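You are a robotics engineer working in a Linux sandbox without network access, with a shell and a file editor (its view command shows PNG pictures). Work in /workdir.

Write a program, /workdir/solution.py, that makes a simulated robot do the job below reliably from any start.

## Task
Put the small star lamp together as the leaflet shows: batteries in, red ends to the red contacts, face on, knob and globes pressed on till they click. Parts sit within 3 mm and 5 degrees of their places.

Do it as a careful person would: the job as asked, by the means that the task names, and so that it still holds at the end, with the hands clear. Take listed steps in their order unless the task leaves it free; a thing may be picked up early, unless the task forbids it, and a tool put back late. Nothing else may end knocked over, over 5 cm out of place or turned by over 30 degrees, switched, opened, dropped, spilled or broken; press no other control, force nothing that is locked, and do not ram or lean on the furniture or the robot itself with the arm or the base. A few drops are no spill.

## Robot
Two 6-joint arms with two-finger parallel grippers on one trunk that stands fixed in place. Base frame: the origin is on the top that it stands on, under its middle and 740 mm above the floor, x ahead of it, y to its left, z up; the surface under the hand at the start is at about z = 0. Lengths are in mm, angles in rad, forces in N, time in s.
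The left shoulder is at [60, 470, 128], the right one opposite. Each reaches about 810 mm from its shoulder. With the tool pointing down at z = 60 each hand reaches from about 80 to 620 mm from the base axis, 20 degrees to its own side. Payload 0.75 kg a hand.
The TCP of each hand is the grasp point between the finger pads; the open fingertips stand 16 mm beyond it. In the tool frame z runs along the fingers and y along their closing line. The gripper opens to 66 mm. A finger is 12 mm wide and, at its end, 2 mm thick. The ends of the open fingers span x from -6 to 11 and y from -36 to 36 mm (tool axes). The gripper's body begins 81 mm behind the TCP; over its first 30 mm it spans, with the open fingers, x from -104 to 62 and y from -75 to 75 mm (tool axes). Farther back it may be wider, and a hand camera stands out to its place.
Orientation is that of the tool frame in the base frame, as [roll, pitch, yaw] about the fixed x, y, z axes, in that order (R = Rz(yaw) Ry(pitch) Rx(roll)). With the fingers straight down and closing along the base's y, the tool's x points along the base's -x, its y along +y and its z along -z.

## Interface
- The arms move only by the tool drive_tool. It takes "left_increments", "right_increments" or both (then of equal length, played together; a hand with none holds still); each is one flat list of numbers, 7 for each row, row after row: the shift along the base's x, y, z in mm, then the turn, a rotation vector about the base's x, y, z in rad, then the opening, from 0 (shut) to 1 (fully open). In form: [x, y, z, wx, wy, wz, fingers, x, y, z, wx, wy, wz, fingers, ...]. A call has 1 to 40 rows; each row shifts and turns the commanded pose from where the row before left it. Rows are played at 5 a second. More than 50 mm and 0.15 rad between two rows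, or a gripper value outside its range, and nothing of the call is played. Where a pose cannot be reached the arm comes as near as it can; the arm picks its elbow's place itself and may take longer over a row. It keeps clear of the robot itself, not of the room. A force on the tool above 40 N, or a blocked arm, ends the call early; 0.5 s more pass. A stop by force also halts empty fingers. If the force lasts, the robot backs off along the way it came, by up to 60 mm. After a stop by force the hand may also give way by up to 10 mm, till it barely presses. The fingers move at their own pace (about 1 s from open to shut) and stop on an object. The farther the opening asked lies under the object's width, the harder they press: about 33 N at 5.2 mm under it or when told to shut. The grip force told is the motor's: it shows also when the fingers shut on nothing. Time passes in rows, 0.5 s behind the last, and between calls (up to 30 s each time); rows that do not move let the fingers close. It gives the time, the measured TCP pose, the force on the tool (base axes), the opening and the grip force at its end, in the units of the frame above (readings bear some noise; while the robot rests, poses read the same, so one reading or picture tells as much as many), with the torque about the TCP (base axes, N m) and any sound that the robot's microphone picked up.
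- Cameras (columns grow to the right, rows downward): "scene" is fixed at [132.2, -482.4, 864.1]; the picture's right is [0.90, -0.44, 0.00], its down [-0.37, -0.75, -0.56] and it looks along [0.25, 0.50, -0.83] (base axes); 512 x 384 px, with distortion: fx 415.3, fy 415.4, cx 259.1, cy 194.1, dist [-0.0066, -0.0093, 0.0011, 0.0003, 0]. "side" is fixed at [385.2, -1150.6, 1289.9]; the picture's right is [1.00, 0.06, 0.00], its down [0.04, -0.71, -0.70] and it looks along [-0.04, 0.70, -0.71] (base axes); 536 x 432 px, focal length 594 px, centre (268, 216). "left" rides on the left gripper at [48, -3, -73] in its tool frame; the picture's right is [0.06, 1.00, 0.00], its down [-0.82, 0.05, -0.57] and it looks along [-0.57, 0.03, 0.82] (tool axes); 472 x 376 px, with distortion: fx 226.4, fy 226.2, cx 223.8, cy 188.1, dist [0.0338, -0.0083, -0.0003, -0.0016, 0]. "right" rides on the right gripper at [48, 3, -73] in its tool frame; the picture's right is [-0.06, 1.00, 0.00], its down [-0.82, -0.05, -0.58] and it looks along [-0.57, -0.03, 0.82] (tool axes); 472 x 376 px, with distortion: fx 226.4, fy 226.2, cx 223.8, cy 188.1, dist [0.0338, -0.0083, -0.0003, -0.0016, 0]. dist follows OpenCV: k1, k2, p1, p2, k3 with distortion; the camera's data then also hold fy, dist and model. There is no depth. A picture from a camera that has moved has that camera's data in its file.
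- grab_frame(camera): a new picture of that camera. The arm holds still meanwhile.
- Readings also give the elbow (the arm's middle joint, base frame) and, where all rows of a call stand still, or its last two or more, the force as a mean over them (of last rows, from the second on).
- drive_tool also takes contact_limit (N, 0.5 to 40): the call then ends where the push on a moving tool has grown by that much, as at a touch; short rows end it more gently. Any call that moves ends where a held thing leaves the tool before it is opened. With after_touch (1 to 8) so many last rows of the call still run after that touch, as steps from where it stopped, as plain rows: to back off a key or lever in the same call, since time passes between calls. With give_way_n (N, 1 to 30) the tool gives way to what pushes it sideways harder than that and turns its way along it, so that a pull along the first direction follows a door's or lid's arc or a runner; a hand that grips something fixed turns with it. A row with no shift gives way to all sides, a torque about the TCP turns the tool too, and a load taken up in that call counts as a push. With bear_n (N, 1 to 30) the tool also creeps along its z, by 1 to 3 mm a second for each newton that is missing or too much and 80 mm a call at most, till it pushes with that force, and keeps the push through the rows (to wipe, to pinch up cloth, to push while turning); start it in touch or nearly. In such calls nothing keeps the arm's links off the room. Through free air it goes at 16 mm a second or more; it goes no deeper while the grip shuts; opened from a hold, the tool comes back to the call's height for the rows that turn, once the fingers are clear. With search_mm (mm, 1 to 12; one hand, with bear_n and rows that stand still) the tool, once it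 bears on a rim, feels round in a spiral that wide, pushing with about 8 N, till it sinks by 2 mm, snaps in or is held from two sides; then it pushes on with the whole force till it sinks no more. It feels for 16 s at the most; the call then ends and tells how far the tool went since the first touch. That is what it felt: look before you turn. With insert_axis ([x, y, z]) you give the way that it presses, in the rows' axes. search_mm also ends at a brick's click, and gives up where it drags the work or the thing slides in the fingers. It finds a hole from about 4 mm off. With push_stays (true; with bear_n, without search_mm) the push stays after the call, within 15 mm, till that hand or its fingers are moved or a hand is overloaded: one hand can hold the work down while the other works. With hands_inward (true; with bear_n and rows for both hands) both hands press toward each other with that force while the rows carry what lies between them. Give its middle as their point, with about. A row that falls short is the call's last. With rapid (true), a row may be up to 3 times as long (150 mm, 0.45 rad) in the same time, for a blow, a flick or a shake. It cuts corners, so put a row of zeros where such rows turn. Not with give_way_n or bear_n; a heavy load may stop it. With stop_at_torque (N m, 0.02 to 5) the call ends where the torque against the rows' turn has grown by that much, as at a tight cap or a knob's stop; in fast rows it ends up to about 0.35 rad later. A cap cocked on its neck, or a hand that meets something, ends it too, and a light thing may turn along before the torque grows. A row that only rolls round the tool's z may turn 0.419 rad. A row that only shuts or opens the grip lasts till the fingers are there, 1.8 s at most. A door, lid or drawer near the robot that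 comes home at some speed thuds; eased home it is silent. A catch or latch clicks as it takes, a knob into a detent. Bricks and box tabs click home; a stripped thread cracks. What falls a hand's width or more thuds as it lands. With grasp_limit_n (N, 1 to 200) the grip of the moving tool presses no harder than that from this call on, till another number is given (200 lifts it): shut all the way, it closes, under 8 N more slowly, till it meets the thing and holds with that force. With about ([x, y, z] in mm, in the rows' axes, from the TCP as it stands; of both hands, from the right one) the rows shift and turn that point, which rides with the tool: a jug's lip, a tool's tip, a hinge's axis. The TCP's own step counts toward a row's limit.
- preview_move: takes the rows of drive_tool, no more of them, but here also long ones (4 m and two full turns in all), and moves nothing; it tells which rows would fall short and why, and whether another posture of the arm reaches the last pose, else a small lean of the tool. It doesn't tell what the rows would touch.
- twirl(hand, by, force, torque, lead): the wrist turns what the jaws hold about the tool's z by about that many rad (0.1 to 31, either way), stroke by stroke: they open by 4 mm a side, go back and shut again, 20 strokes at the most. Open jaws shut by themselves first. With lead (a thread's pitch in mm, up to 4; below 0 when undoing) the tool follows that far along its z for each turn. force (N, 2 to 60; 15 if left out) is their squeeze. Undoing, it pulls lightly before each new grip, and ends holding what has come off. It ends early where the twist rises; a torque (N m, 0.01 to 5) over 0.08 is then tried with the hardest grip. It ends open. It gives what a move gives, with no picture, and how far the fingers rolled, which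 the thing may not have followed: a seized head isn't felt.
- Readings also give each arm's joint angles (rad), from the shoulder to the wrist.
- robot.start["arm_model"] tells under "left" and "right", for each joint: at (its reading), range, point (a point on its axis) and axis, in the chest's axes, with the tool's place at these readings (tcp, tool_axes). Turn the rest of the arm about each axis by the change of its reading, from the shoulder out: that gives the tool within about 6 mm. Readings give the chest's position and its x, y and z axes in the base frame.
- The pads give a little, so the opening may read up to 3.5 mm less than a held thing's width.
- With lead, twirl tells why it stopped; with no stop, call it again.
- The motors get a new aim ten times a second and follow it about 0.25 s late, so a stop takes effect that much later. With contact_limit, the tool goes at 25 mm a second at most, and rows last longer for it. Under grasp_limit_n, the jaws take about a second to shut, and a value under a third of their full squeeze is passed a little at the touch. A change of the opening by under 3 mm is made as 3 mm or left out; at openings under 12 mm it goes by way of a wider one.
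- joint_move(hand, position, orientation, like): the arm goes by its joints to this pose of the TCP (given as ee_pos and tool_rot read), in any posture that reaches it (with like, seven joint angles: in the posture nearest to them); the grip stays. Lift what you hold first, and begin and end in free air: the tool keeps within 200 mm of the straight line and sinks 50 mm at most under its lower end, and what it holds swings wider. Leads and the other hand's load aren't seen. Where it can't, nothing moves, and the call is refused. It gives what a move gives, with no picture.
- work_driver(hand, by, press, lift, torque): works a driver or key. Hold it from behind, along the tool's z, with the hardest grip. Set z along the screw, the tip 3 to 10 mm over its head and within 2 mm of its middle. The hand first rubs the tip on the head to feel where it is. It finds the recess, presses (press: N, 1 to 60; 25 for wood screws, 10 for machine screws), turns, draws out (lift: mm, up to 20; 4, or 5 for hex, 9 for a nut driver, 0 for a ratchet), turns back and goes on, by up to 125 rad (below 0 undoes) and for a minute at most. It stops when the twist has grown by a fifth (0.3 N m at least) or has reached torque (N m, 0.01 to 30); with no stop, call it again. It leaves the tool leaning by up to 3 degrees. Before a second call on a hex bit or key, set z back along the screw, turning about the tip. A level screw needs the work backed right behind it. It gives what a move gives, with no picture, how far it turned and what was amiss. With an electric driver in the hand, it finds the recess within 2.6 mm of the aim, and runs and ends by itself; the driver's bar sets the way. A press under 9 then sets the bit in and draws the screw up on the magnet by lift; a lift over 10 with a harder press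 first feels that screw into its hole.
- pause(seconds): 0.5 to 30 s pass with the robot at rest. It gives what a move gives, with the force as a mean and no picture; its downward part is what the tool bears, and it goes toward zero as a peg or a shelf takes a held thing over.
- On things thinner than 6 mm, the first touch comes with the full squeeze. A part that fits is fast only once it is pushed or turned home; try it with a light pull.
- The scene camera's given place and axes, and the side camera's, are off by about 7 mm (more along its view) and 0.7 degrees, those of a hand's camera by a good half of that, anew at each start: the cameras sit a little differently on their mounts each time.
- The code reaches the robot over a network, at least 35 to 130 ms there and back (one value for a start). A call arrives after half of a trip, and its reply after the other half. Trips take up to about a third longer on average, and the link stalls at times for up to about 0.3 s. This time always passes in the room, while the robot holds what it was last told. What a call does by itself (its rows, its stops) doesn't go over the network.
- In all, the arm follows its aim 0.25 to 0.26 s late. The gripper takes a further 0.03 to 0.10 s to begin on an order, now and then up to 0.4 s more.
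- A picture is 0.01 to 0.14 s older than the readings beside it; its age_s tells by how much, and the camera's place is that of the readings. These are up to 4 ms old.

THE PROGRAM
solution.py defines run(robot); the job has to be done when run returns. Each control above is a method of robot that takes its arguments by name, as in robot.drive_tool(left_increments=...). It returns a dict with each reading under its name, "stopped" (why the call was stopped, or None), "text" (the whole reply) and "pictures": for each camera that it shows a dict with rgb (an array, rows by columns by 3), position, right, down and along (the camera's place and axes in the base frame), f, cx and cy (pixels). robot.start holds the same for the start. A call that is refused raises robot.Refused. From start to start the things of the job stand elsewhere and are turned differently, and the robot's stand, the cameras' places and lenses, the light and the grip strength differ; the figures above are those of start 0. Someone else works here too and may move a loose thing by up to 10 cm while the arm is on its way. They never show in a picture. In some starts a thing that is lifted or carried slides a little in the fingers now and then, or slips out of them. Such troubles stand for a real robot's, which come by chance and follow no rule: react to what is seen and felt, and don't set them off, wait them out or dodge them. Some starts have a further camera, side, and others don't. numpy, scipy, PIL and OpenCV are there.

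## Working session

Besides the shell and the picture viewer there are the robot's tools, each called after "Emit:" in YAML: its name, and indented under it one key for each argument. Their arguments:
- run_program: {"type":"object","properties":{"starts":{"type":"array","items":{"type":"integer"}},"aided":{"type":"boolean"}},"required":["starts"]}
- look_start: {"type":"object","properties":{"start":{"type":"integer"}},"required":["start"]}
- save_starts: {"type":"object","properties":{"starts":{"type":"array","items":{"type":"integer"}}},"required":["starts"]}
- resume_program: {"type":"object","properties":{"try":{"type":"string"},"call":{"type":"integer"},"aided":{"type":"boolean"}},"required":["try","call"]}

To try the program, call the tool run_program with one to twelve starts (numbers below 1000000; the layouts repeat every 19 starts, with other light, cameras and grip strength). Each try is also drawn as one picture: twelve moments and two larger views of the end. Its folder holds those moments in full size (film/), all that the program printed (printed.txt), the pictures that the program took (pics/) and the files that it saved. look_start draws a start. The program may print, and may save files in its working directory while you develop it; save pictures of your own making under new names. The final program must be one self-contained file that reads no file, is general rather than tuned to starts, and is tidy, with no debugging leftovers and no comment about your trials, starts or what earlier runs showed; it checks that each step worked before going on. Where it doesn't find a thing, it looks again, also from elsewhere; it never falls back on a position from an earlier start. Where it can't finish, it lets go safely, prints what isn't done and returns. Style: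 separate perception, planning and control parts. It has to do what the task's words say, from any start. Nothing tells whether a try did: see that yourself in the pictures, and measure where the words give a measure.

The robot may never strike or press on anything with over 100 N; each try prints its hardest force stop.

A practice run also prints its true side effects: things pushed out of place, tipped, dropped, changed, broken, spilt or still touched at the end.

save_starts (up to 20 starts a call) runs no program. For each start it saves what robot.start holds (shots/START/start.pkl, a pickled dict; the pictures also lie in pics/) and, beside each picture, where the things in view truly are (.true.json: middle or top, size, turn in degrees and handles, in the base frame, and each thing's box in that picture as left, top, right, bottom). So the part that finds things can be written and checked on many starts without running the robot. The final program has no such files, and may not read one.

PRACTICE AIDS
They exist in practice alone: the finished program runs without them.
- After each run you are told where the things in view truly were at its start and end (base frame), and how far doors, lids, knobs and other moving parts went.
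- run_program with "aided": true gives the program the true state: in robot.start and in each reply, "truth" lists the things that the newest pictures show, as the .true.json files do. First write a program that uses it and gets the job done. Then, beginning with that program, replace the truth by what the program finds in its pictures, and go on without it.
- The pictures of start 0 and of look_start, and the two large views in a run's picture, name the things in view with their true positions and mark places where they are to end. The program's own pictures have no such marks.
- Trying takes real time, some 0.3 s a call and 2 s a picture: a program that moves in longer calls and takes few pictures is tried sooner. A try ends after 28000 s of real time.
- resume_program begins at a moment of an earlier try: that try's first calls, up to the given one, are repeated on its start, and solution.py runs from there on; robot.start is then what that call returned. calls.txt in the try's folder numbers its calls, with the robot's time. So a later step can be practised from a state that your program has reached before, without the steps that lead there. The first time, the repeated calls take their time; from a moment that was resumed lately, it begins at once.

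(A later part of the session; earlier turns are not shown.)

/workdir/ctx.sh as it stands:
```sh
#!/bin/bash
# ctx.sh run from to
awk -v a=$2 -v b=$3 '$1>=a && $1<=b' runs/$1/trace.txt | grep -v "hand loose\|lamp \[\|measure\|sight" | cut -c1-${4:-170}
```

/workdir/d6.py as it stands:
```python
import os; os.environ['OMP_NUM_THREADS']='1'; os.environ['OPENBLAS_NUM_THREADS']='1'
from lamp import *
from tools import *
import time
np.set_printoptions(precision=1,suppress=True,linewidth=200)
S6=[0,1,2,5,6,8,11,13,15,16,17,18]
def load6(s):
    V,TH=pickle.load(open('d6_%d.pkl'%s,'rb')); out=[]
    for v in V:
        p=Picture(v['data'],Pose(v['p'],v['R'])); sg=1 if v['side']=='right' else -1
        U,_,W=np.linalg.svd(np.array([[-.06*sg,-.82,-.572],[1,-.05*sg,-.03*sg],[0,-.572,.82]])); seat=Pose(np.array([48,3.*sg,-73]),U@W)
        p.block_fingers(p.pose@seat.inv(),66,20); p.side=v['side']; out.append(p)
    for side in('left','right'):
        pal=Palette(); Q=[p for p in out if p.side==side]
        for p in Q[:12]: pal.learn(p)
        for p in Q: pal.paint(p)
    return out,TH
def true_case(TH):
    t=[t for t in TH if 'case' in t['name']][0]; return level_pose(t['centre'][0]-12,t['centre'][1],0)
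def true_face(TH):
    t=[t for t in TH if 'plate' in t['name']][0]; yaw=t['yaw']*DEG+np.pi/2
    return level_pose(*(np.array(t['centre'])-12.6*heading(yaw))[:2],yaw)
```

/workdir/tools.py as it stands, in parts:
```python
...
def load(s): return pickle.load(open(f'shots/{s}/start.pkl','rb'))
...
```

```bash
cd /workdir && cat src/g_plan.py
```

```text
# ======================================================================
# Planning: grips, places, routes and views
# ======================================================================

FINGERTIP = np.array([3.5, 0, 16.4])        # midway between the fingertips, in the tool frame
FAR, NEAR, LIFT, ARRIVAL = 95, 42, 45, 58   # how far off a hand looks, lifts a part and arrives with it
TOO_TIGHT = 50                              # a pose that costs more than this isn't used
EXTRA_MOVE = 6                              # the cost of having to set a part down and take it again
FAILED = 7                                  # what a pose costs more each time that it hasn't worked
YAWS = np.arange(24) * 15 * DEG


def grip_pose(point, axes, depth):
    """The tool's pose with this point between the pads, depth behind the fingertips."""
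    return Pose(point - axes @ (FINGERTIP - depth * Z), axes)


def tool_for(kind, held, goal, axes):
    """The tool's pose, turned no more than needed from these axes, that brings a held part to its goal."""
    if kind == "face":
        return goal @ held.inv()
    axes = righting(axes @ held.R @ KINDS[kind].axis, goal.R @ KINDS[kind].axis) @ axes
    return Pose(goal.p - axes @ held.p, axes)


def stacked(poses):
    return np.array([pose.p for pose in poses]), np.array([pose.R for pose in poses])


def hand_points(opening):
    """Points on a hand, in the tool frame, and the room that each wants round it."""
    fingers = [[x, side * (opening / 2 + thick), FINGERTIP[2] - back] for back in (0, 7, 15, 26, 40, 60)
               for x in np.linspace(-1.5 - 0.36 * back, 9 + 0.2 * back, 2 + (back > 20))
               for thick in (1, 2.5 + 0.4 * back)[back == 0:] for side in (-1, 1)]
    outline = ((-104, 40), (-70, 55), (-35, 75), (0, 75), (35, 75), (62, 45))
    body = [[x, y * half, z] for x, half in outline for y in (-1, -0.5, 0, 0.5, 1) for z in (-81, -130)
            if z == -81 or abs(y) == 1]
    camera = [[x, y, -68] for x in (36, 62) for y in (-20, 20)]
    points = np.array(fingers + body + camera)
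    return points, 2 + 0.13 * np.minimum(FINGERTIP[2] - points[:, 2], 100)


def load_points(kind, held):
    """The same for a held part."""
    own = star_edges(FACE_STAR, 0, 4)[0] if kind == "face" else np.vstack(
        [KINDS[kind].balls[:, :3] + 0.9 * KINDS[kind].balls[:, 3:] * way for way in (X, -X, Y, -Y, Z, -Z)])
    return held(own), np.full(len(own), 2.0)


def squeeze(distances, margins):
    """0 with twice the wanted room, 20 with 0.6 of it, and rising on from there."""
    return 20 * np.square(np.maximum(2 - (distances / margins).min(-1), 0) / 1.4)


def lean(axes):
    """How far a tool is from pointing straight down."""
    return np.arccos(np.clip(-axes[..., 2, 2], -1, 1))


@dataclass(eq=False)
class Grip:
    tool: Pose
    held: Pose          # the part in the tool frame
    opening: float      # of the fingers on their way in and out
    width: float        # that they should read when shut on it
    seats: bool         # whether the part can be put into its seat like this
    cost: float
    arm: object = None


@dataclass(eq=False)
class Move:
    part: Part
    grip: Grip
    goal: Pose          # of the part
    seat: Seat          # None where the part is only set down
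    cost: float
    press_only: bool = False        # where it lies on its seat already

    @property
    def tools(self):
        """The tool's poses at the move's two ends."""
        return self.grip.tool, self.goal @ self.grip.held.inv()


def ways_to_grip(part):
    def grip(axes, depth, opening, width, seats, point=part.pose.p, own_axes=part.pose.R):
        tool = grip_pose(point, axes, depth - sink * np.sin(lean(axes)))
        cost = 1.5 * (lean(axes) / 0.6) ** 2 + 4 * (opening < width + 12)
        return Grip(tool, tool.inv() @ Pose(pose.p, own_axes), opening, width, seats, cost)

    def leaning(yaws, pitches, rolls=(0,)):
        return [tool_axes(yaw, pitch * DEG, roll * DEG) for yaw in yaws for pitch in pitches for roll in rolls]

    pose, sink = part.pose, {"globe": 0, "battery": 1.5}.get(part.kind, 4)      # a leaning fingertip goes deeper
    if part.kind == "battery":
        level = spin(2, pose.yaw) @ spin(1, -np.arcsin(pose.R[2, 0]))
        rolled = [level @ spin(0, roll * DEG) for roll in (-36, -24, -12, 0, 12, 24, 36)]
        return ([grip(own @ axes, 1, 66, 48.8, True, own_axes=own)
                 for own in rolled for axes in leaning((-np.pi / 2, np.pi / 2), (0,))]
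                + [grip(own @ axes, 2, 30, 13, False, own_axes=own)
                   for own in rolled[1:-1] for axes in leaning((0, np.pi), (-30, -15, 0, 15, 30))])
    if part.kind == "face":
        return [grip(pose.R @ axes, 4.5, 40, 22.4, True, pose(15 * Z)) for axes in leaning(YAWS, (-10, 0, 10))]
    if part.lying:
        yaws = bearing(pose.R[:, 2]) + np.array([-14, 0, 14, 166, 180, 194]) * DEG
        return [grip(axes, depth, opening, 25.8, False) for depth, opening, roll in ((6, 42, 10), (4.5, 35, 17))
                for axes in leaning(yaws, (-35, -28, -14, 0, 14, 28, 42, 49), (-roll, 0, roll))
                if abs(axes[:, 1] @ pose.R[:, 2]) < 0.3]
    depth, opening, width = (3, 36, 16.8) if part.kind == "knob" else (6, 44, 25.8)
    return [grip(axes, depth, opening, width, lean(axes) < 0.15) for opening in (opening, width + 10)
            for axes in leaning(YAWS, (-30, -18, -8, 0, 8, 18, 30))]


class Planner:
    """Chooses among poses by their cost: strain on the joints, nearness to things, earlier failures."""

    def __init__(self, scene, arms):
        self.scene, self.arms = scene, arms
        self.shunned = []       # tool poses that didn't work, with what that adds to their cost

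    def crowding(self, arm, q, p, axes, opening, part=None, held=None, spare=0.0):
        """The cost of a hand's nearness to things, but for the part that it goes for or holds."""
        points, margins = hand_points(opening)
        if held:
            points, margins = joined((points, margins), load_points(part.kind, held))
        points, margins = p[:, None] + points @ np.swapaxes(axes, -1, -2), margins + spare
        elbow, wrist = arm.kin.links(q)[:2]
        forearm = wrist[:, None] + (elbow - wrist)[:, None] * np.array([0, 0.3])[:, None]
        return (squeeze(points[..., 2], margins) + squeeze(self.scene.part_distance(points, part), margins)
                + squeeze(self.scene.fixed_distance(points), margins + 1)
                + squeeze(self.scene.fixed_distance(forearm) - 30, 12))

    def pose_cost(self, arm, p, axes, opening, backs=(0,), lifts=(), part=None):
        """The cost of tool poses, with those drawn back and lifted from them."""
        places = [p - back * axes[..., 2] for back in backs] + [p + lift * Z for lift in lifts]
        joints = [arm.calibration.readings(place, axes) for place in places]
        cost = np.max([arm.kin.strain(q) for q in joints], 0) + 0.1 * np.abs(joints[0][:, 5])
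        for pose, penalty in self.shunned:
            cost += penalty * ((np.linalg.norm(p - pose.p, axis=1) < 15) & (np.sum(axes * pose.R, (1, 2)) > 2.87))
        crowding = np.zeros(len(p))
        for place, q in zip(places, joints):
            fit = cost + crowding < TOO_TIGHT
            if fit.any():
                here = self.crowding(arm, q[fit], place[fit], axes[fit], opening, part)
                crowding[fit] = np.maximum(crowding[fit], here)
        return np.where(cost + crowding < TOO_TIGHT, cost + crowding, np.inf)

    def grips(self, part, original=None):
        """The ways that either arm can take a part, best first; original is where it is noted as lying."""
        ways, found = ways_to_grip(part), []
        for arm, (opening, width) in itertools.product(self.arms, {(way.opening, way.width) for way in ways}):
            some = [way for way in ways if way.opening == opening]
            tools = stacked([way.tool for way in some])
            costs = np.maximum(self.pose_cost(arm, *tools, opening, (0, 22, 55, FAR), (LIFT,), original or part),
                               self.pose_cost(arm, *tools, width, part=original or part))
            found += [replace(way, arm=arm, cost=way.cost + cost) for way, cost in zip(some, costs) if cost < np.inf]
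        return sorted(found, key=lambda grip: grip.cost)

    def _place_cost(self, part, grip, goals, backs, lifts):
        p, axes = stacked(goals)
        back = grip.held.inv()
        p, axes = p + axes @ back.p, axes @ back.R
        return self.pose_cost(grip.arm, p, axes, grip.opening, backs, lifts, part) + 1.5 * (lean(axes) / 0.6) ** 2

    def seat_move(self, part, grips):
        """The best move that takes a part straight to an open seat, or None."""
        yaws = YAWS if part.kind in ("knob", "globe") else [0.0]
        options = [(seat, self.scene.case @ seat.pose @ level_pose(0, 0, yaw))
                   for seat in self.scene.open_seats(part.kind) for yaw in yaws]
        best, tried = None, []
        for grip in (grip for grip in grips if grip.seats):
            key = grip.arm, tuple(np.round(grip.held.R[:, 2] if len(yaws) > 1 else grip.held.R.ravel(), 1))
            if key not in tried and (best is None or grip.cost < best.cost):
                tried.append(key)
                costs = grip.cost + self._place_cost(part, grip, [goal for _, goal in options], (0,), (ARRIVAL,))
                if costs.min() < (best.cost if best else np.inf):
                    seat, goal = options[costs.argmin()]
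                    best = Move(part, grip, goal, seat, costs.min())
        return best

    def _reach(self, arm, points):
        """The strain of coming straight down on these points."""
        axes = tool_axes(bearing(points - arm.kin.shoulder))
        return np.maximum(*[arm.kin.strain(arm.calibration.readings(points + z * Z, axes)) for z in (15, 70)])

    def spots(self, part, arm, count=10):
        """Bare, roomy, shaded spots where this arm can leave a part for an arm that reaches its seat."""
        scene = self.scene
        points = ground_grid(WORKSPACE[0] + 110, WORKSPACE[1] - 100, 30, 8).reshape(-1, 3)
        room = np.minimum(scene.fixed_distance(points), scene.part_distance(points * [1, 1, 0], part))
        room = np.minimum(room, apart(points, scene.case.p) - 100) - {"battery": 15, "face": 105}.get(part.kind, 0)
        seats = scene.case([seat.pose.p for seat in scene.open_seats(part.kind)])
        onward = np.min([self._reach(other, points) + self._reach(other, seats).min() for other in self.arms], 0)
        cost = (np.minimum(onward, 20) + np.minimum(self._reach(arm, points), 3) + 2 * scene.room.glare(points)
                + 4 * ramp(room, 85, 30) ** 2 + (apart(points, part.pose.p) + apart(points, scene.case.p)) / 250)
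        cost[(room < 30) | (apart(points, arm.kin.shoulder) > 660)] = np.inf
        chosen = []
        while len(chosen) < count and cost.min() < np.inf:
            chosen.append((points[cost.argmin()] * [1, 1, 0], cost.min()))
            cost += 1.5 * (apart(points, chosen[-1][0]) < 50) + np.where(apart(points, chosen[-1][0]) < 1, np.inf, 0)
        return chosen

    @staticmethod
    def _stand_cost(grip):
        """What it costs the hand, low over a bare table, to stand a globe up with this grip."""
        tool = level_pose(0, 0, 0, CAP_END) @ grip.held.inv()
        points, margins = hand_points(grip.opening)
        return squeeze(tool(points)[:, 2], margins) + 1.5 * (lean(tool.R) / 0.6) ** 2

    def _standing_costs(self, globe, goals):
        """For a globe laid down at each of these goals, the least cost of a grip that stands it up."""
        grips = [grip for grip in ways_to_grip(Part("globe", goals[0]))
                 if abs(grip.held.R[1, 2]) < 0.01 and grip.cost + self._stand_cost(grip) < 5.5]
        return np.min([self._stand_cost(grip) + self._place_cost(globe, replace(grip, arm=arm), goals, (0, 40, FAR), ())
                       for grip in grips for arm in self.arms], 0)

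    def set_down_moves(self, part, grips, upright):
        """For each of these grips, the best moves to a few spots on the table."""
        moves = []
        for arm in self.arms:
            own = [grip for grip in grips if grip.arm is arm]
            spots = self.spots(part, arm) if own else []
            if not spots:
                continue
            goals = [level_pose(*spot[:2], yaw, KINDS[part.kind].rest) if upright else
                     lying_globe(spot + BALL_RADIUS * Z, yaw) for spot, _ in spots for yaw in YAWS]
            ahead = EXTRA_MOVE + np.repeat([cost for _, cost in spots], len(YAWS))
            if not upright:
                ahead += EXTRA_MOVE + 4 + self._standing_costs(part, goals)
            for grip in own:
                costs = grip.cost + ahead + self._place_cost(part, grip, goals, (0, NEAR), (LIFT,))
                costs = costs.reshape(len(spots), -1)
                for _ in range(3):
                    i, k = np.unravel_index(costs.argmin(), costs.shape)
                    if costs[i, k] < np.inf:
                        moves.append(Move(part, grip, goals[i * len(YAWS) + k], None, costs[i, k]))
                    costs[i] += 1
                    costs[:, np.abs(wrap(YAWS - YAWS[k])) < 1] += 1.5
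        return sorted(moves, key=lambda move: move.cost)

    def _onward_cost(self, move):
        """The cost of seating a part from where a move leaves it upright."""
        onward = self.seat_move(move.part, self.grips(Part(move.part.kind, move.goal), move.part))
        return onward.cost if onward else 2 * TOO_TIGHT + apart(move.goal.p, self.scene.case.p) / 20

    def press_move(self, part):
        """The move that presses a part home where it lies on its seat, unless that has been tried enough."""
        seat = self.scene.seat_under(part)
        if seat is None or seat.presses >= {"battery": 2, "face": 0}.get(part.kind, 1):
            return None
        goal = self.scene.case @ seat.pose
        grips = [grip for grip in self.grips(Part(part.kind, goal.shifted(8 * Z)), part)
                 if grip.seats and lean(grip.tool.R) < 0.15]
        return Move(part, grips[0], goal, seat, grips[0].cost, press_only=True) if grips else None

    def next_move(self, part):
        """The best next move for a part: to its seat, or to where it can be taken better. None if none."""
        grips = self.grips(part)
        crooked = part.kind != "face" and self.scene.on_lamp(part)      # it comes straight on the table
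        moves = [move for move in [self.seat_move(part, grips)] if move and not crooked]
        if moves and moves[0].cost < EXTRA_MOVE + 3:
            return moves[0]
        able = grips[:3]
        if part.lying:
            able = sorted((grip for grip in grips if self._stand_cost(grip) < TOO_TIGHT / 2),
                          key=lambda grip: grip.cost + self._stand_cost(grip))[:4]
        for move in self.set_down_moves(part, able, upright=True)[:5]:
            if all(move.cost < other.cost for other in moves):
                moves.append(replace(move, cost=move.cost + self._onward_cost(move)))
        if part.lying and all(move.cost > 3 * EXTRA_MOVE + 4 for move in moves):
            moves += self.set_down_moves(part, grips[:3], upright=False)
        return min(moves, key=lambda move: move.cost, default=None)

    def easiest(self, parts):
        """These parts in the order in which to try them; one that is already on its way comes first."""
        def effort(part):
            costs = [grip.cost + (self._stand_cost(grip) if part.lying else 0) for grip in self.grips(part)]
            failures = sum(apart(pose.p, part.pose.p) < 25 for pose, penalty in self.shunned if penalty < TOO_TIGHT)
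            return (min(costs + [TOO_TIGHT]) + 10 * failures + 60 * ramp(part.score, 0.3, LEAST_SCORE)
                    - 30 * (part.score == 1))
        return sorted(parts, key=effort) if len(parts) > 1 else parts

    def route(self, arm, target, part=None, held=None):
        """Joint positions that lead the hand, with what it holds, clear of things to the target."""
        def raised(pose, heights):
            joints = [arm.joints_for(pose.shifted(height * Z)) for height in heights]
            return [[]] + [[q] for q in joints if arm.kin.strain(q) < np.inf]

        def crowding(q):
            return self.crowding(arm, q, *arm.calibration.tools(q), arm.width, part, held, spare=9)

        start, end, here = arm.q, arm.joints_for(target), arm.pose
        middle, foot = (start + end) / 2, arm.kin.shoulder * [1, 1, 0]
        hubs = [[np.r_[arm.kin.inverse(foot + 340 * heading(waist) + 240 * Z, DOWN)[:5], q[5]]]
                for waist in (middle[0], -0.8 * np.sign(foot[1])) for q in (middle, start, end)]
        routes = [[start, *up, *via, *over, end] for up, via, over
                  in itertools.product(raised(here, (45, 100)), [[]] + hubs, raised(target, (45, 100)))]
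        paths = [np.vstack([arm.joint_path(a, b, 25) for a, b in zip(route, route[1:])]) for route in routes]
        given, best = crowding(np.array([start, end])).max(), (np.inf, None)
        for length, k in sorted((0.05 * len(path) + 0.3 * len(routes[k]), k) for k, path in enumerate(paths)):
            if length < best[0]:
                best = min(best, (length + max(crowding(paths[k]).max() - given, 0), k))
        return routes[best[1]][1:] if best[0] < TOO_TIGHT + 10 else None

    def _free_poses(self, arm, poses):
        costs = self.pose_cost(arm, *stacked(poses), FULL_OPENING)
        return [pose for pose, cost in zip(poses, costs) if cost < 8]

    @staticmethod
    def _tour(arm, poses):
        """The poses in an order with short ways between them."""
        left, tour, q = list(poses), [], arm.q
        while left:
            ways = [np.abs((arm.joints_for(pose) - q) * [3, 3, 2, 1, 1, 1]).max() for pose in left]
            tour.append(left.pop(np.argmin(ways)))
            q = arm.joints_for(tour[-1])
        return tour

    def views_of(self, arm, point, count, distances=(200, 270)):
        """Poses that look at one point from postures as unlike as can be."""
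        seat = arm.calibration.seat()
        poses = self._free_poses(arm, [
            Pose(point - axes @ (seat.p + distance * unit([-0.25, 0, 0.97])), axes) for distance in distances
            for axes in (tool_axes(yaw, pitch * DEG, roll * DEG)
                         for yaw in YAWS[::2] for pitch in (-35, -15, 5, 25) for roll in (-25, 0, 25))])
        if not poses:
            return []
        joints = arm.calibration.readings(*stacked(poses)) * [2, 2, 1, 2, 2, 0.6]
        chosen = [np.argmin([lean(pose.R) + 0.1 * abs(q[5]) for pose, q in zip(poses, joints)])]
        while len(chosen) < min(count, len(poses)):
            chosen.append(np.linalg.norm(joints[:, None] - joints[chosen], axis=2).min(1).argmax())
        return self._tour(arm, [poses[k] for k in chosen])

    def survey_views(self, centre, radius, pictures, variant=0):
        """For each arm, poses that add to these pictures until the table round a point, and the air
        over it, have been seen several times."""
        def worth(picture):
            return np.r_[0.3 * ramp(view_worth(picture, ground), 0.12, 0.45),
                         0.2 * picture.sees(air) * Room.below(picture, air)]

        ground = ground_grid(*WORKSPACE, 30).reshape(-1, 3)
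        ground = ground[(apart(ground, centre) < radius) & (rod_distance(ground, self.scene.body) > 0)]
        air = ground[::2 if variant == 0 else len(ground)] + 170 * Z
        low, high = WORKSPACE[0] + 130 + 23 * variant % 70, WORKSPACE[1] - 100
        stations = np.vstack([ground_grid(low, high, 70, z).reshape(-1, 3) for z in (215, 370)])
        options = [(arm, pose) for arm in self.arms for pose in self._free_poses(arm, [arm.parked] + [
            Pose(station, tool_axes(yaw + variant, pitch * DEG)) for station in stations
            if apart(station, centre) < radius + 150 and apart(station, arm.kin.shoulder) < 620
            for yaw in YAWS[::3] for pitch in (-15, 15)])]
        gains = np.float32([worth(arm.last_picture.moved(pose @ arm.calibration.seat())) for arm, pose in options])
        wanted = np.r_[np.full(len(ground), 0.7), np.full(len(air), 0.5)] - sum(map(worth, pictures))
        chosen = []
        while options and len(chosen) < 24:
            totals = np.minimum(gains, wanted.clip(0)) @ wanted.clip(0)
            if totals.max() < min(1.0, 0.01 * len(ground)):
                break
            chosen.append(options[totals.argmax()])
            wanted -= gains[totals.argmax()]
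            gains[[np.linalg.norm(pose.p - chosen[-1][1].p) < 50 for _, pose in options]] *= 0.3
        return {arm: self._tour(arm, [pose for owner, pose in chosen if owner is arm]) for arm in self.arms}
```

```bash
cd /workdir && cat src/i_arm.py; cat src/f_scene.py
```

```text
# ======================================================================
# Control: one arm
# ======================================================================

class Setback(Exception):
    """A step didn't work out; the message says which."""


class Arm:
    """Moves one hand to true poses, making up for the joints' sag and friction."""

    SAG = np.array([0, 0.65, 0.55, 0.38, 0.62, 0]) * DEG            # per unit of lever
    DRAG = np.array([0.19, 0.25, 0.40, 0.09, 0.07, 0.18]) * DEG     # a sliding joint's lag
    DRAG_BY_LOAD = np.array([0, 0.26, 0, 0, 0, 0]) * DEG
    PLAY = np.array([0.05, 0.06, 0.06, 0.12, 0.08, 0.5]) * DEG      # errors not worth correcting
    STIFFNESS = np.array([43, 265, 227, 10.4, 37, 10.4]) * 1000     # N mm per rad
    RESTING = 12                                                    # N, more than friction alone makes up

    def __init__(self, robot, side):
        self.robot, self.side, self.reply = robot, side, robot.start
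        self.kin = Kinematics(robot.start["arm_model"][side], np.array(robot.start["chest position"]))
        data = robot.start["pictures"][side]
        u, _, v = np.linalg.svd(np.column_stack([data["right"], data["down"], data["along"]]))
        self.calibration = Calibration(self.kin, self.reading.inv() @ Pose(np.array(data["position"]), u @ v))
        self.palette, self.last_picture, self.mask_margin = Palette(), None, 26
        self.parked = Pose(self.kin.shoulder * [1, 0.92, 0] + [270, 0, 245], DOWN)
        self.snapped = False        # whether a click has been heard since this was cleared
        self.grip = min(1.0, self.width / FULL_OPENING)
        self.way = np.sign(self.kin.levers(self.q).round(1))        # how each joint moved last
        self.aim = self._resting_aim()
        lean = np.cross(self.aim.R[:, 2], -Z)
        if np.linalg.norm(lean) < 3 * DEG:
            self.aim = self.aim.nudged(np.r_[0, 0, 0, lean])

    @property
    def reading(self):
        return Pose(np.array(self.reply[self.side + "_ee_pos"], float),
                    Rotation.from_euler("xyz", self.reply[self.side + "_tool_rot"]).as_matrix())

    @property
    def q(self):
        """The joint readings, blended from the pose reading and the joints' own."""
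        reading = self.reading
        by_pose = self.kin.inverse(reading.p, reading.R)
        own = np.delete(self.reply[self.side + "_joint angles"], 2)
        own = np.where(np.abs(own - by_pose) < np.abs(own + by_pose), own, -own)
        scaled = self.kin.jacobian(by_pose) / np.repeat([0.13, 0.1 * DEG], 3)[:, None]
        trust = np.eye(6) / (0.04 * DEG) ** 2
        return by_pose + np.linalg.solve(scaled.T @ scaled + trust, trust @ wrap(own - by_pose))

    @property
    def pose(self):
        return self.calibration.tool(self.q)

    @property
    def width(self):
        return self.reply[self.side + "_gripper_width"]

    @property
    def force(self):
        return np.array(self.reply.get(self.side + "_mean force", self.reply[self.side + "_force"]))

    def joints_for(self, pose):
        return self.calibration.readings(pose.p, pose.R)

    def _listen(self, reply):
        self.snapped |= any(sound in str(reply.get("heard")) for sound in ("snap", "click"))

    def look(self):
        reply = self.robot.grab_frame(camera=self.side)
        self._listen(reply)
        data = reply["pictures"][self.side]
        picture = Picture(data, self.pose @ self.calibration.seat(), self.q)
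        picture.block_fingers(self.pose, self.width, self.mask_margin)
        self.palette.learn(picture)
        self.palette.paint(picture)
        self.last_picture = picture
        return picture

    def placed(self, picture):
        """One of this hand's pictures, with the camera where the calibration now has it."""
        return picture.moved(self.calibration.tool(picture.joints) @ self.calibration.seat())

    def _lead(self, q, way):
        """How far a joint's aim has to be from where it is to come to rest."""
        levers = self.kin.levers(q)
        return way * (self.DRAG + self.DRAG_BY_LOAD * np.abs(levers)) - self.SAG * levers

    def _resting_aim(self):
        """The aim that keeps the hand where it is, without pressing on anything."""
        return self.kin.forward(self.q + self._lead(self.q, 0 * self.way))

    def _send(self, control, rows):
        try:
            return control(**{self.side + "_increments": np.ravel(rows).tolist()})
        except self.robot.Refused as refusal:
            self.aim = self._resting_aim()
            raise Setback(f"the {self.side} arm refused a move: {refusal}") from refusal

    def _play(self, aims, hold):
        """Sends the aim through these poses, then holds it for some rows."""
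        rows = []
        for aim in aims:
            step = self.aim.step_to(aim)
            parts = int(max(np.linalg.norm(step[:3]) / 48, np.linalg.norm(step[3:]) / 0.145)) + 1
            rows += [[*step / parts, self.grip]] * parts
            self.aim = aim
        rows += [[0, 0, 0, 0, 0, 0, self.grip]] * hold
        for first in range(0, len(rows), 40):
            self.reply = self._send(self.robot.drive_tool, rows[first:first + 40])
            self._listen(self.reply)
            if self.reply["stopped"] or "out of reach" in self.reply["text"]:
                self.aim = self._resting_aim()
                raise Setback(f"the {self.side} arm was stopped: {self.reply['stopped'] or 'out of reach'}")

    def can_follow(self, route):
        """Whether the robot itself finds that the joints can go through these positions."""
        joints = [self.q] + route
        aims = [self.aim] + [self.kin.forward(a + share * (b - a)) for a, b in zip(joints, joints[1:])
                             for share in np.arange(1, 7) / 6]
        rows = [[*a.step_to(b), self.grip] for a, b in zip(aims, aims[1:])]
        return "every row is in reach" in self._send(self.robot.preview_move, rows)["text"]

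    def follow(self, path, hold=2, afresh=False):
        """Takes the joints along a path of readings; unless afresh, the present lag is carried on."""
        last = self.q
        bias = 0 if afresh else wrap(self.kin.inverse(self.aim.p, self.aim.R) - last) - self._lead(last, self.way)
        aims = []
        for q in path:
            self.way = np.where(np.abs(q - last) > 0.04 * DEG, np.sign(q - last), self.way)
            last = np.where(np.abs(q - last) > 0.04 * DEG, q, last)
            aims.append(self.kin.forward(last + self._lead(last, self.way) + bias))
        self._play(aims, hold)

    def joint_path(self, start, end, stride=36.0):
        a, b = self.kin.forward(start), self.kin.forward(end)
        turned = max(np.abs(end - start).max(), np.linalg.norm(a.step_to(b)[3:]))
        count = int(max(np.linalg.norm(b.p - a.p) / stride, turned / (stride * 0.0033))) + 1
        return start + np.linspace(0, 1, count + 1)[1:, None] * (end - start)

    def straight_path(self, start, end, stride=20.0):
        step = start.step_to(end)
        count = int(max(np.linalg.norm(step[:3]) / stride, np.linalg.norm(step[3:]) / (stride * 0.005))) + 1
        return np.array([self.joints_for(start.nudged(step * k / count)) for k in range(1, count + 1)])

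    def swing(self, q, hold=2):
        self.follow(self.joint_path(self.q, q), hold, afresh=True)

    def slide(self, pose, stride=20.0, hold=2):
        self.follow(self.straight_path(self.pose, pose, stride), hold)

    def settle(self, pose, across=0.8, along=1.5, tries=12):
        """Corrects the position until it is this near across and along the vertical, or rests on something.

        After some tries, less will do.
        """
        for attempt in range(tries):
            miss = self.pose.step_to(pose) / max(1, attempt / 4)
            near = np.hypot(*miss[:2]) < across and abs(miss[2]) < along and np.linalg.norm(miss[3:]) < 1.3 * DEG
            if near or self.force[2] > self.RESTING:
                return
            q = self.q
            step = self.joints_for(pose) - q
            self.follow([q + 0.85 * step * (np.abs(step) > self.PLAY)], 3)

    def ease(self):
        self._play([self._resting_aim()], 2)

    def set_fingers(self, opening):
        grip = float(np.clip(opening / FULL_OPENING, 0, 1))
        if grip != self.grip:
            self.grip = grip
            self._play([], 3)

    def press(self, home, trial):
        """Presses straight down, harder and harder, until just past a click or until none is to be hoped for.

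        home is the height that the tool should reach; trial is the force, in N, that should get it nearly there.
        """
        aim, start, jacobian = self.kin.inverse(self.aim.p, self.aim.R), self.pose.p, self.kin.jacobian(self.q)
        give = jacobian[:3].T @ -Z / self.STIFFNESS
        for force in (5, 10, 15, 20, 25, 30, 35, 40, 45):
            last_push = self.snapped
            self._play([self.kin.forward(aim + force * give)], 3)
            creep = (self.pose.p - start) * [1, 1, 0]
            blocked = force >= trial and self.pose.p[2] > home + 4.5
            if last_push or blocked or self.force[2] > 31 or np.linalg.norm(creep) > 5:
                break
            aim = aim - np.linalg.solve(jacobian, np.r_[creep, 0, 0, 0]) * ramp(np.linalg.norm(creep), 1, 2.5)
        above = self.pose.p[2] - home
        self._play([self.kin.forward(aim + 3 * give)], 2)
        return above


# ======================================================================
# Perception: what is known of the scene
# ======================================================================

class Room:
    """Where other things may stand: all space, less that through which the table has been seen."""

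    LOW, CELL, SIZE = np.array([-140.0, -650.0, 5.0]), 10, (90, 131, 29)

    def __init__(self):
        self.cells = np.float32(self.LOW + self.CELL * np.moveaxis(np.indices(self.SIZE), 0, -1))
        self.seen, self.clear = np.zeros((2, *self.SIZE), np.float32)
        self.glaring = np.zeros(self.SIZE[:2], np.float32)
        self.field = None

    @staticmethod
    def below(picture, points):
        """Which points the camera looks down on steeply enough to have the table behind them."""
        return picture.pose.p[2] - points[..., 2] > 20 + 0.7 * apart(points, picture.pose.p)

    def carve(self, picture):
        steep = self.below(picture, self.cells)
        pixels = picture.project(self.cells[steep])
        shown = picture.open_at(pixels)
        self.seen[steep] += shown
        self.clear[steep] += shown & (sample(cv2.erode(picture.paint[..., WOOD], np.ones((3, 3))), pixels) > 200)
        ground = picture.project(self.cells[:, :, 0])
        self.glaring += steep[:, :, 0] * picture.open_at(ground) * sample(picture.glare, ground)

    def build(self, centre, known):
        """Makes the distance field; known marks the columns that hold a thing with a model of its own.

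        What hasn't been seen is taken to be low near the work and tall behind it, and to stand
        upright or lean back on a foot that hides the table.
        """
        x, z = self.cells[..., 0], self.cells[..., 2]
        tallest = np.select([x < -40, x > centre[0] + 200, apart(self.cells, centre) < 330], [0, 270, 120], 160)
        unclear = self.clear < np.maximum(1, np.where(z < 90, 0.3, 0.15) * self.seen)
        solid = (z < tallest) & unclear & ~known[..., None]
        foot = self.clear[..., 0] <= 0.8 * self.seen[..., 0]
        solid[..., :9] = (solid[..., :9] | solid[..., 2:9].any(-1, keepdims=True)) & foot[..., None]
        for k in range(9, self.SIZE[2]):
            solid[..., k] &= solid[..., k - 1] | np.roll(solid[..., k - 1], k % 2, axis=0)
        outside, inside = ndimage.distance_transform_edt(~solid), ndimage.distance_transform_edt(solid)
        self.field = np.float32(self.CELL * np.where(solid, 1 - inside, outside))

    def _read(self, grid, points):
        index = np.moveaxis((points - self.LOW)[..., :grid.ndim] / self.CELL, -1, 0)
        return ndimage.map_coordinates(grid, index, order=1, mode="nearest")

    def distance(self, points):
        return self._read(self.field, points) + np.maximum(points[..., 2] - self.cells[0, 0, -1, 2], 0)

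    def glare(self, points):
        return self._read(ndimage.uniform_filter(self.glaring / (self.seen[..., 0] + 0.1), 5), points)


@dataclass(eq=False)
class Seat:
    kind: str
    pose: Pose          # of the part when it is home, in the case's frame
    filled: bool = False
    failures: int = 0
    presses: int = 0    # from above, on the part that was laid on it last


def lamp_seats(pictures, case):
    return ([Seat("battery", Pose(holder, spin(2, bearing(red_contact(pictures, case, holder))))) for holder in HOLDERS]
            + [Seat("face", level_pose(0, 0, 0, CASE_TOP)), Seat("knob", Pose(SPINDLE + KNOB_SEAT * Z, np.eye(3)))]
            + [Seat("globe", Pose(post + GLOBE_SEAT * Z, np.eye(3))) for post in POSTS])


def rod_distance(points, rods):
    """Distance to round-topped upright rods, given as rows of their top's centre and their radius."""
    x, y, z = np.moveaxis(np.float32(points), -1, 0)
    nearest = np.full(x.shape, 1e3, np.float32)
    for a, b, top, radius in np.float32(rods):
        np.minimum(nearest, np.sqrt((x - a) ** 2 + (y - b) ** 2 + np.maximum(z - top, 0) ** 2) - radius, nearest)
    return nearest


def slab_distance(beyond, above):
    """Distance to an upright body, from that beyond its outline and that above its top."""
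    return np.hypot(np.maximum(beyond, 0), np.maximum(above, 0)) + np.minimum(np.maximum(beyond, above), 0)


class Scene:
    """The case with its seats, the loose parts, the robot's own body and the room round them."""

    TRUNK = np.array([[0, 0, 45, 56], [0, 0, 110, 42], [0, 0, 2000, 24]])

    def __init__(self, shoulders):
        self.case, self.card, self.seats, self.parts, self.room = level_pose(300, 0, 0), None, [], [], Room()
        self.body = np.vstack([self.TRUNK, *[[[x, y, 140, 92], [x, y, -20, 112]] for x, y, _ in shoulders]])
        self.rebuild()

    @property
    def closed(self):
        return any(seat.filled for seat in self.seats if seat.kind == "face")

    def open_seats(self, kind):
        return [seat for seat in self.seats if seat.kind == kind and not seat.filled]

    def loose(self, kind):
        return [part for part in self.parts if part.kind == kind]

    def seated(self):
        return [Part(seat.kind, self.case @ seat.pose) for seat in self.seats if seat.filled]

    def shape(self):
        """The edges of the lamp as far as it is built."""
        globes = [seat.pose.p for seat in self.seats if seat.filled and seat.kind == "globe"]
        shape = lamp_shape if self.closed else case_shape
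        return hidden_by(shape, balls(globes, BALL_RADIUS)) if globes else shape

    def on_lamp(self, part):
        return star_distance(self.case.inv()(part.pose.p), CASE_STAR) < 0

    def seat_under(self, part):
        """The open seat that a part lies on, the right way round, or None."""
        axis = KINDS[part.kind].axis
        for seat in self.open_seats(part.kind):
            home = self.case @ seat.pose
            if (apart(part.pose.p, home.p) < 5 and abs(part.pose.p[2] - home.p[2] - 4) < 8
                    and (part.pose.R @ axis) @ (home.R @ axis) > 0.96):
                return seat
        return None

    def follow_lamp(self, pictures):
        """Corrects the lamp's place, as it slides a little with each push; tells whether it may still be there."""
        fit = max((align(pictures, self.shape(), self.case, [3, 3, 0.3, 0.002, 0.002, 0.02], reaches)
                   for reaches in ((4,), (12, 6))), key=lambda fit: fit.share)
        if fit.count > 40 and fit.share > 0.42:
            self.case = level_pose(*fit.pose.p[:2], fit.pose.yaw)
        return fit.count <= 40 or fit.share > 0.42

    def grounded(self, part, pictures):
        """The part, measured anew at the card's height if it lies on the card."""
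        if self.card and part.kind != "face" and card_distance(self.card.inv()(part.pose.p)) < 0:
            raised = Part(part.kind, part.pose.shifted((CARD_HALF[2] - part.floor) * Z))
            raised = measure(raised, pictures, (2.5, 2.5, 0.3))
            return max(part, raised, key=lambda one: one.score * (1 + one.floor / 16))
        return part

    def find_loose(self, pictures, centre, radius):
        """The parts, of the kinds still wanted, that the pictures show on the table or on the lamp."""
        found = []
        for kind in {seat.kind for seat in self.seats if not seat.filled}:
            found += [self.grounded(part, pictures) for part in find_parts(kind, pictures, centre, radius)
                      if not self.on_lamp(part)]
            if kind != "face" and apart(centre, self.case.p) < radius + 100:
                for floor in [CASE_TOP + FACE_TOP] if self.closed else [4, 16] * (kind == "battery"):
                    found += filter(self.on_lamp, find_parts(kind, pictures, self.case.p, 115, floor))
                perched = [measure(Part(kind, (self.case @ seat.pose).shifted(height * Z)), pictures, (1.5, 1.5, 2))
                           for seat in self.open_seats(kind) for height in (1, 6) if self.closed or kind == "battery"]
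                found += [part for part in perched if part.score > SURE_SCORE]
        for face in [part for part in found if part.kind == "face"]:
            found = [part for part in found if part is face or face_distance(face.pose.inv()(part.pose.p)) > 0]
        return found

    def note(self, found, replaced):
        """Puts new finds in place of older ones, leaving out those that a surer find rules out."""
        self.parts = [part for part in self.parts if part not in replaced]
        for part in sorted(found, key=lambda part: -part.score):
            rivals = [other for other in self.parts + self.seated() if overlap(part, other)]
            if all(other.score < part.score for other in rivals):
                self.parts = [other for other in self.parts if other not in rivals] + [part]
        for kind in KINDS:
            spare = sorted(self.loose(kind), key=lambda part: -part.score)[len(self.open_seats(kind)):]
            self.parts = [part for part in self.parts if part not in spare or part.score > SURE_SCORE]

    def rebuild(self):
        ground = self.room.cells[:, :, 0]
        known = (rod_distance(ground, self.body) < 25) | (self.part_distance(ground * [1, 1, 0]) < 14)
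        known |= apart(ground, self.case.p) < 115
        self.room.build(self.case.p, known)

    def part_distance(self, points, without=None):
        """Distance to the lamp, the card and the loose parts."""
        parts = [part for part in self.parts if part is not without] + self.seated()
        rods = [balls(self.case(POSTS + 54 * Z), 5.5), balls(self.case(SPINDLE + 43 * Z), 4)] + [
            np.c_[part.pose(KINDS[part.kind].balls[:, :3]), KINDS[part.kind].balls[:, 3]] for part in parts]
        slabs = [(self.case, wall_distance, CASE_TOP)]
        slabs += [(part.pose, face_distance, FACE_TOP) for part in parts if part.kind == "face"]
        if self.card:
            rods.append(balls(self.card(CARD_PEGS), 3))
            slabs.append((self.card, card_distance, CARD_HALF[2]))
        rods, flat = np.vstack(rods), points.reshape(-1, 3)
        near = ((rods[:, :2] > flat[:, :2].min(0) - 90) & (rods[:, :2] < flat[:, :2].max(0) + 90)).all(1)
        nearest = rod_distance(points, rods[near])
        for pose, outline, top in slabs:
            close = (apart(points, pose.p) < 200) & (points[..., 2] < pose.p[2] + top + 70)
            local = pose.inv()(points[close])
            nearest[close] = np.minimum(nearest[close], slab_distance(outline(local), local[:, 2] - top))
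        return nearest

    def fixed_distance(self, points):
        """Distance to the robot's body and to the things that are none of the job's."""
        return np.minimum(rod_distance(points, self.body), self.room.distance(points))
```

```bash
cd /workdir && ./ctx.sh 032_start124 215 245 200; echo; cat runs/032_start124/printed.txt | tail -20; echo ------; ./ctx.sh 032_start135 192 222 200; cat runs/032_start135/printed.txt | tail
```

```text
223   settle [ 0.8 -0.3 -0.3] [-0.3 -0.  -0.1]
227 MOVE k(190,-300,7.0 1.00) right 105/7 o36 c0.2 -> SEAT [259.2 -34.1  45.3] 44/7 c0.3
229   track k(190,-297,7.0 0.33) [0.1 2.6 0. ]
230 >> the right arm was stopped: out of reach
233 MOVE k(190,-297,7.0 1.00) right 135/7 o36 c0.4 -> SEAT [259.2 -34.1  45.3] 74/7 c0.6
236   track k(190,-301,7.0 0.31) [-0.3 -3.5  0. ]
241   settle [ 0.7 -0.3  0.1] [-0.3 -0.3  0. ]
242   fingers 0 16.8
243   hand tight [ 2.4 -0.1 13.7] [ 0.1 -0.1  0. ] [-0. -0. -0.] 0.35

230 the right arm was stopped: out of reach
609 the lamp is together
calls 609 pics 153 cpu 98 real 739 MB 417
------
201   settle [ 0.5 -0.5  0.7] [ 0.3  0.1 -0.2]
202   fingers 0 22.3
203   hand tight [ 5.2 -0.  27.5] [ 0.1 -0.   0.1] [ 0.2  0.  -0.1] 0.75
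218 survey [336.1 244.5  71.9] 190 g(140,-226,13.9 L 0.60) g(81,-173,13.9 L 0.59) g(195,-275,13.9 L 0.59) g(266,-310,13.9 L 0.55) g(526,-358,13.9 L 0.52) g(322,-278,20.2 0.52) k(487,-186,7.0 0.38) f(3
220 MOVE f(332,249,-0.6 0.63) left -8/10 o40 c0.2 -> SEAT [298.1 -32.3  30. ] -45/9 c0.4
204 the left arm was stopped: stopped in row 3 (left hand): the held thing left the tool; the commanded pose is now the measured one
640 the lamp is together
calls 640 pics 153 cpu 105 real 805 MB 419
```

```bash
cd /workdir && cat u1.py; python3 u1.py 032_start124 224 236; sed -n 226,234p runs/032_start124/calls.txt | cut -c1-400; python3 - <<'E'
import pickle
log=pickle.load(open('runs/032_start124/log.pkl','rb'))
print(type(log),len(log))
for k in (228,229,230):
    e=log[k]
    print(k, {a:(str(b)[:700]) for a,b in e.items()} if isinstance(e,dict) else str(e)[:2500])
E
```

```text
import sys
from rv import *
np.set_printoptions(precision=1,suppress=True,linewidth=200)
run=sys.argv[1]; a,b=int(sys.argv[2]),int(sys.argv[3])
job=job_of(run)
for n,name,kw,r in rlog(run)['log']:
    if a<=n<=b and 'time_s' in r and 'left_ee_pos' in r:
        s='left' if 'left_increments' in kw or kw.get('camera')=='left' else 'right'
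        arm=[x for x in job.arms if x.side==s][0]; arm.reply=r
        inc=np.array(kw.get(s+'_increments',[0.]*7)).reshape(-1,7)
        print(n,name[:5],s[0],len(inc),inc[:,:3].sum(0),'g%.2f'%inc[-1,6],'| t%.1f'%r['time_s'],arm.pose.p,'F',arm.force,'w',arm.width,r[s+'_gripper_force'],r.get('heard') or '',(r.get('stopped') or '')[:60])
224 drive r 3 [0. 0. 0.] g0.55 | t421.2 [ 194.4 -289.1   19.2] F [-2.  -3.2  0.5] w 35.8 0.2  
225 drive r 5 [ 3.7 22.1 42.2] g0.55 | t422.9 [ 199.9 -269.    57.2] F [ 0.  -0.2 -3. ] w 35.8 0.1  
228 drive r 9 [-15.7 -18.5  53.7] g0.55 | t426.1 [ 184.5 -282.7  112.3] F [1.4 3.6 0.6] w 35.8 0.0  
230 drive r 29 [  7.3 -26.5 -53.3] g0.55 | t431.5 [ 186.9 -301.6   73.3] F [1.7 3.1 0.4] w 35.8 0.0  
231 drive r 4 [-2.5  1.  37.1] g0.55 | t432.9 [ 182.6 -303.9  106.3] F [ 0.7 -0.9 -2.6] w 35.8 0.0  
234 drive r 8 [ 45.  118.4 130.4] g0.55 | t435.6 [ 233.4 -182.9  236.4] F [-1.3 -4.2 -3. ] w 35.8 0.0  
235 drive r 11 [ -55.2 -104.6 -127.3] g0.55 | t438.5 [ 177.6 -286.4  109.9] F [2.4 2.7 0.4] w 35.8 0.1  
226 423.4 s preview_move
227 423.6 s preview_move
228 426.1 s drive_tool
229 426.2 s grab_frame
230 431.5 s drive_tool
231 432.9 s drive_tool
232 433.2 s preview_move
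233 433.4 s preview_move
234 435.6 s drive_tool
<class 'dict'> 2Traceback (most recent call last):
  File "<stdin>", line 5, in <module>
KeyError: 228
```

```bash
cd /workdir && ls runs/032_start121 | head -20; grep -n "MOVE\|>>" runs/032_start121/trace.txt | cut -c1-170; cat rv.py
```

```text
__pycache__
calls.txt
end.pkl.gz
film
film.png
lamp.py
log.pkl
pics
printed.txt
solution.py
survey1.pkl.gz
survey2.pkl.gz
survey3.pkl.gz
trace.txt
21:101 MOVE b(491,-216,7.0 0.39) right -118/12 o66 c1.0 -> SEAT [281.3 -30.7  17. ] -179/0 c1.2
41:140 MOVE b(220,-297,7.0 0.43) right 130/12 o66 c3.7 -> SEAT [323.2 -30.6  17. ] -179/0 c3.9
61:176 MOVE f(249,245,-1.3 0.50) left -45/10 o40 c0.1 -> SEAT [302.4 -31.2  30. ] -74/10 c0.3
80:205 MOVE k(509,-295,7.0 0.30) right 14/0 o36 c0.0 -> SEAT [259.9 -33.1  45.3] 75/0 c0.0
84:209 >> a knob doesn't lie as it did
86:223 MOVE k(543,-358,7.0 0.31) right 14/0 o36 c0.0 -> SEAT [259.9 -33.1  45.3] 45/0 c0.0
105:251 MOVE g(4,-266,13.9 L 0.58) right 117/35 o42 c1.8 -> put [  40.  -270.    20.2] 29/43 c12.2
116:272 MOVE g(41,-269,20.2 1.00) right 105/0 o44 c0.0 -> SEAT [302.7 -33.3  71.2] 60/0 c0.0
133:299 MOVE g(84,-173,13.9 L 0.59) right -133/35 o42 c1.9 -> put [ 100.  -120.    20.2] 104/43 c11.7
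143:325 MOVE g(100,-120,20.2 1.00) right 75/0 o44 c0.0 -> SEAT [241.3  11.   71.2] 75/0 c0.0
160:355 MOVE g(239,-225,13.9 L 0.25) right 130/27 o42 c3.8 -> put [ 100.  -120.    20.2] 62/50 c15.9
172:375 MOVE g(99,-119,20.2 1.00) right 75/0 o44 c0.0 -> SEAT [378.8 -33.8  71.2] 60/0 c0.0
190:406 MOVE g(335,-319,13.9 L 0.56) right -6/14 o35 c23.3 -> put [ 310.  -240.    13.9] -179/13 c45.3
200:430 MOVE g(309,-240,13.9 L 1.00) right 180/42 o42 c3.2 -> put [ 310.  -240.    20.2] 29/35 c11.8
210:455 MOVE g(309,-240,20.2 1.00) right 45/0 o44 c0.0 -> SEAT [ 326.8 -106.8   71.2] 60/0 c0.0
227:485 MOVE g(118,-236,13.9 L 0.63) right 87/0 o42 c0.0 -> put [ 130.  -210.    13.9] 28/0 c21.2
237:508 MOVE g(130,-210,13.9 L 1.00) right 14/42 o42 c2.5 -> put [ 130.  -210.    20.2] 149/35 c11.1
248:530 MOVE g(130,-209,20.2 1.00) right 75/0 o44 c0.0 -> SEAT [240.2 -79.9  71.2] 75/0 c0.0
268:612 MOVE g(318,-186,13.9 L 0.31) right -174/35 o42 c5.4 -> put [130.  -90.   20.2] 14/43 c18.4
278:639 MOVE g(130,-90,20.2 1.00) left -75/7 o44 c0.1 -> SEAT [324.7  36.2  71.2] -59/7 c0.2
295:669 >> the lamp is together
"""look at a run"""
from d6 import *
import gzip,re
def folder(run): return sorted(glob.glob('/workdir/runs/%s*'%run))[0] if not run.startswith('/') else run
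def rlog(run): return pickle.load(open(folder(run)+'/log.pkl','rb'))
def looks(run):
    L=rlog(run)['looks']; fs=sorted([f for f in glob.glob(folder(run)+'/pics/*.png') if not os.path.basename(f).startswith('000')],key=lambda f:int(os.path.basename(f).split('_')[0]))
    fs=fs[len(fs)-len(L):]
    for l,f in zip(L,fs): l['file']=f
    return {l['n']:l for l in L}
def job_of(run,name='end'): return pickle.load(gzip.open(folder(run)+'/%s.pkl.gz'%name))
def pic(l,job=None):
    p=Picture(dict(l['data'],rgb=im(l['file'])),Pose(l['p'],l['R']),l['q']); p.tool=Pose(*l['tool']); p.n=l['n']; p.side=l['side']
    if job:
        a=[a for a in job.arms if a.side==l['side']][0]; p=a.placed(p); p.tool=a.calibration.tool(l['q'])
        p.block_fingers(p.tool,l['width'],4); a.palette.paint(p)
    return p
def show(run,ns,cols=3,scale=1,crop=None,out='v/a.png'):
    L=looks(run); ims=[]
    for n in ns:
        n=min(L,key=lambda k:abs(k-n)); a=im(L[n]['file'])
        if crop: a=a[crop[1]:crop[3],crop[0]:crop[2]]
        a=cv2.resize(np.ascontiguousarray(a),None,fx=scale,fy=scale,interpolation=cv2.INTER_CUBIC); cv2.putText(a,str(n),(3,14),0,0.5,(0,255,0),1); ims.append(a)
    save(out,grid(ims,cols))
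if __name__=='__main__':
    import sys; show(sys.argv[1],[int(x) for x in sys.argv[2:]])
def survey_pics(run,name='survey1'):
    job=job_of(run,name); L=looks(run); n=[int(l.split()[0]) for l in open(folder(run)+'/trace.txt') if ' survey ' in l][0]
    return job,[pic(l,job) for k,l in L.items() if k<=n]
def crops(P,c,r=30,count=4,size=200,shape=None,pose=None):
    out=[]
    for p in best_views(P,np.array(c,float),22,count):
        u=p.project(np.array(c,float)); k=r*p.focal[0]/np.linalg.norm(p.pose.p-c)*1.15; M=np.array([[size/2/k,0,size/2-u[0]*size/2/k],[0,size/2/k,size/2-u[1]*size/2/k]])
        a=cv2.warpAffine(p.rgb,M,(size,size),flags=cv2.INTER_CUBIC)
        if shape:
            for x in p.project(pose(shape(pose.inv()(p.pose.p))[0])): cv2.circle(a,tuple(np.int32(M@[*x,1])),1,(0,160,255),-1)
        out.append(a)
    return out
```

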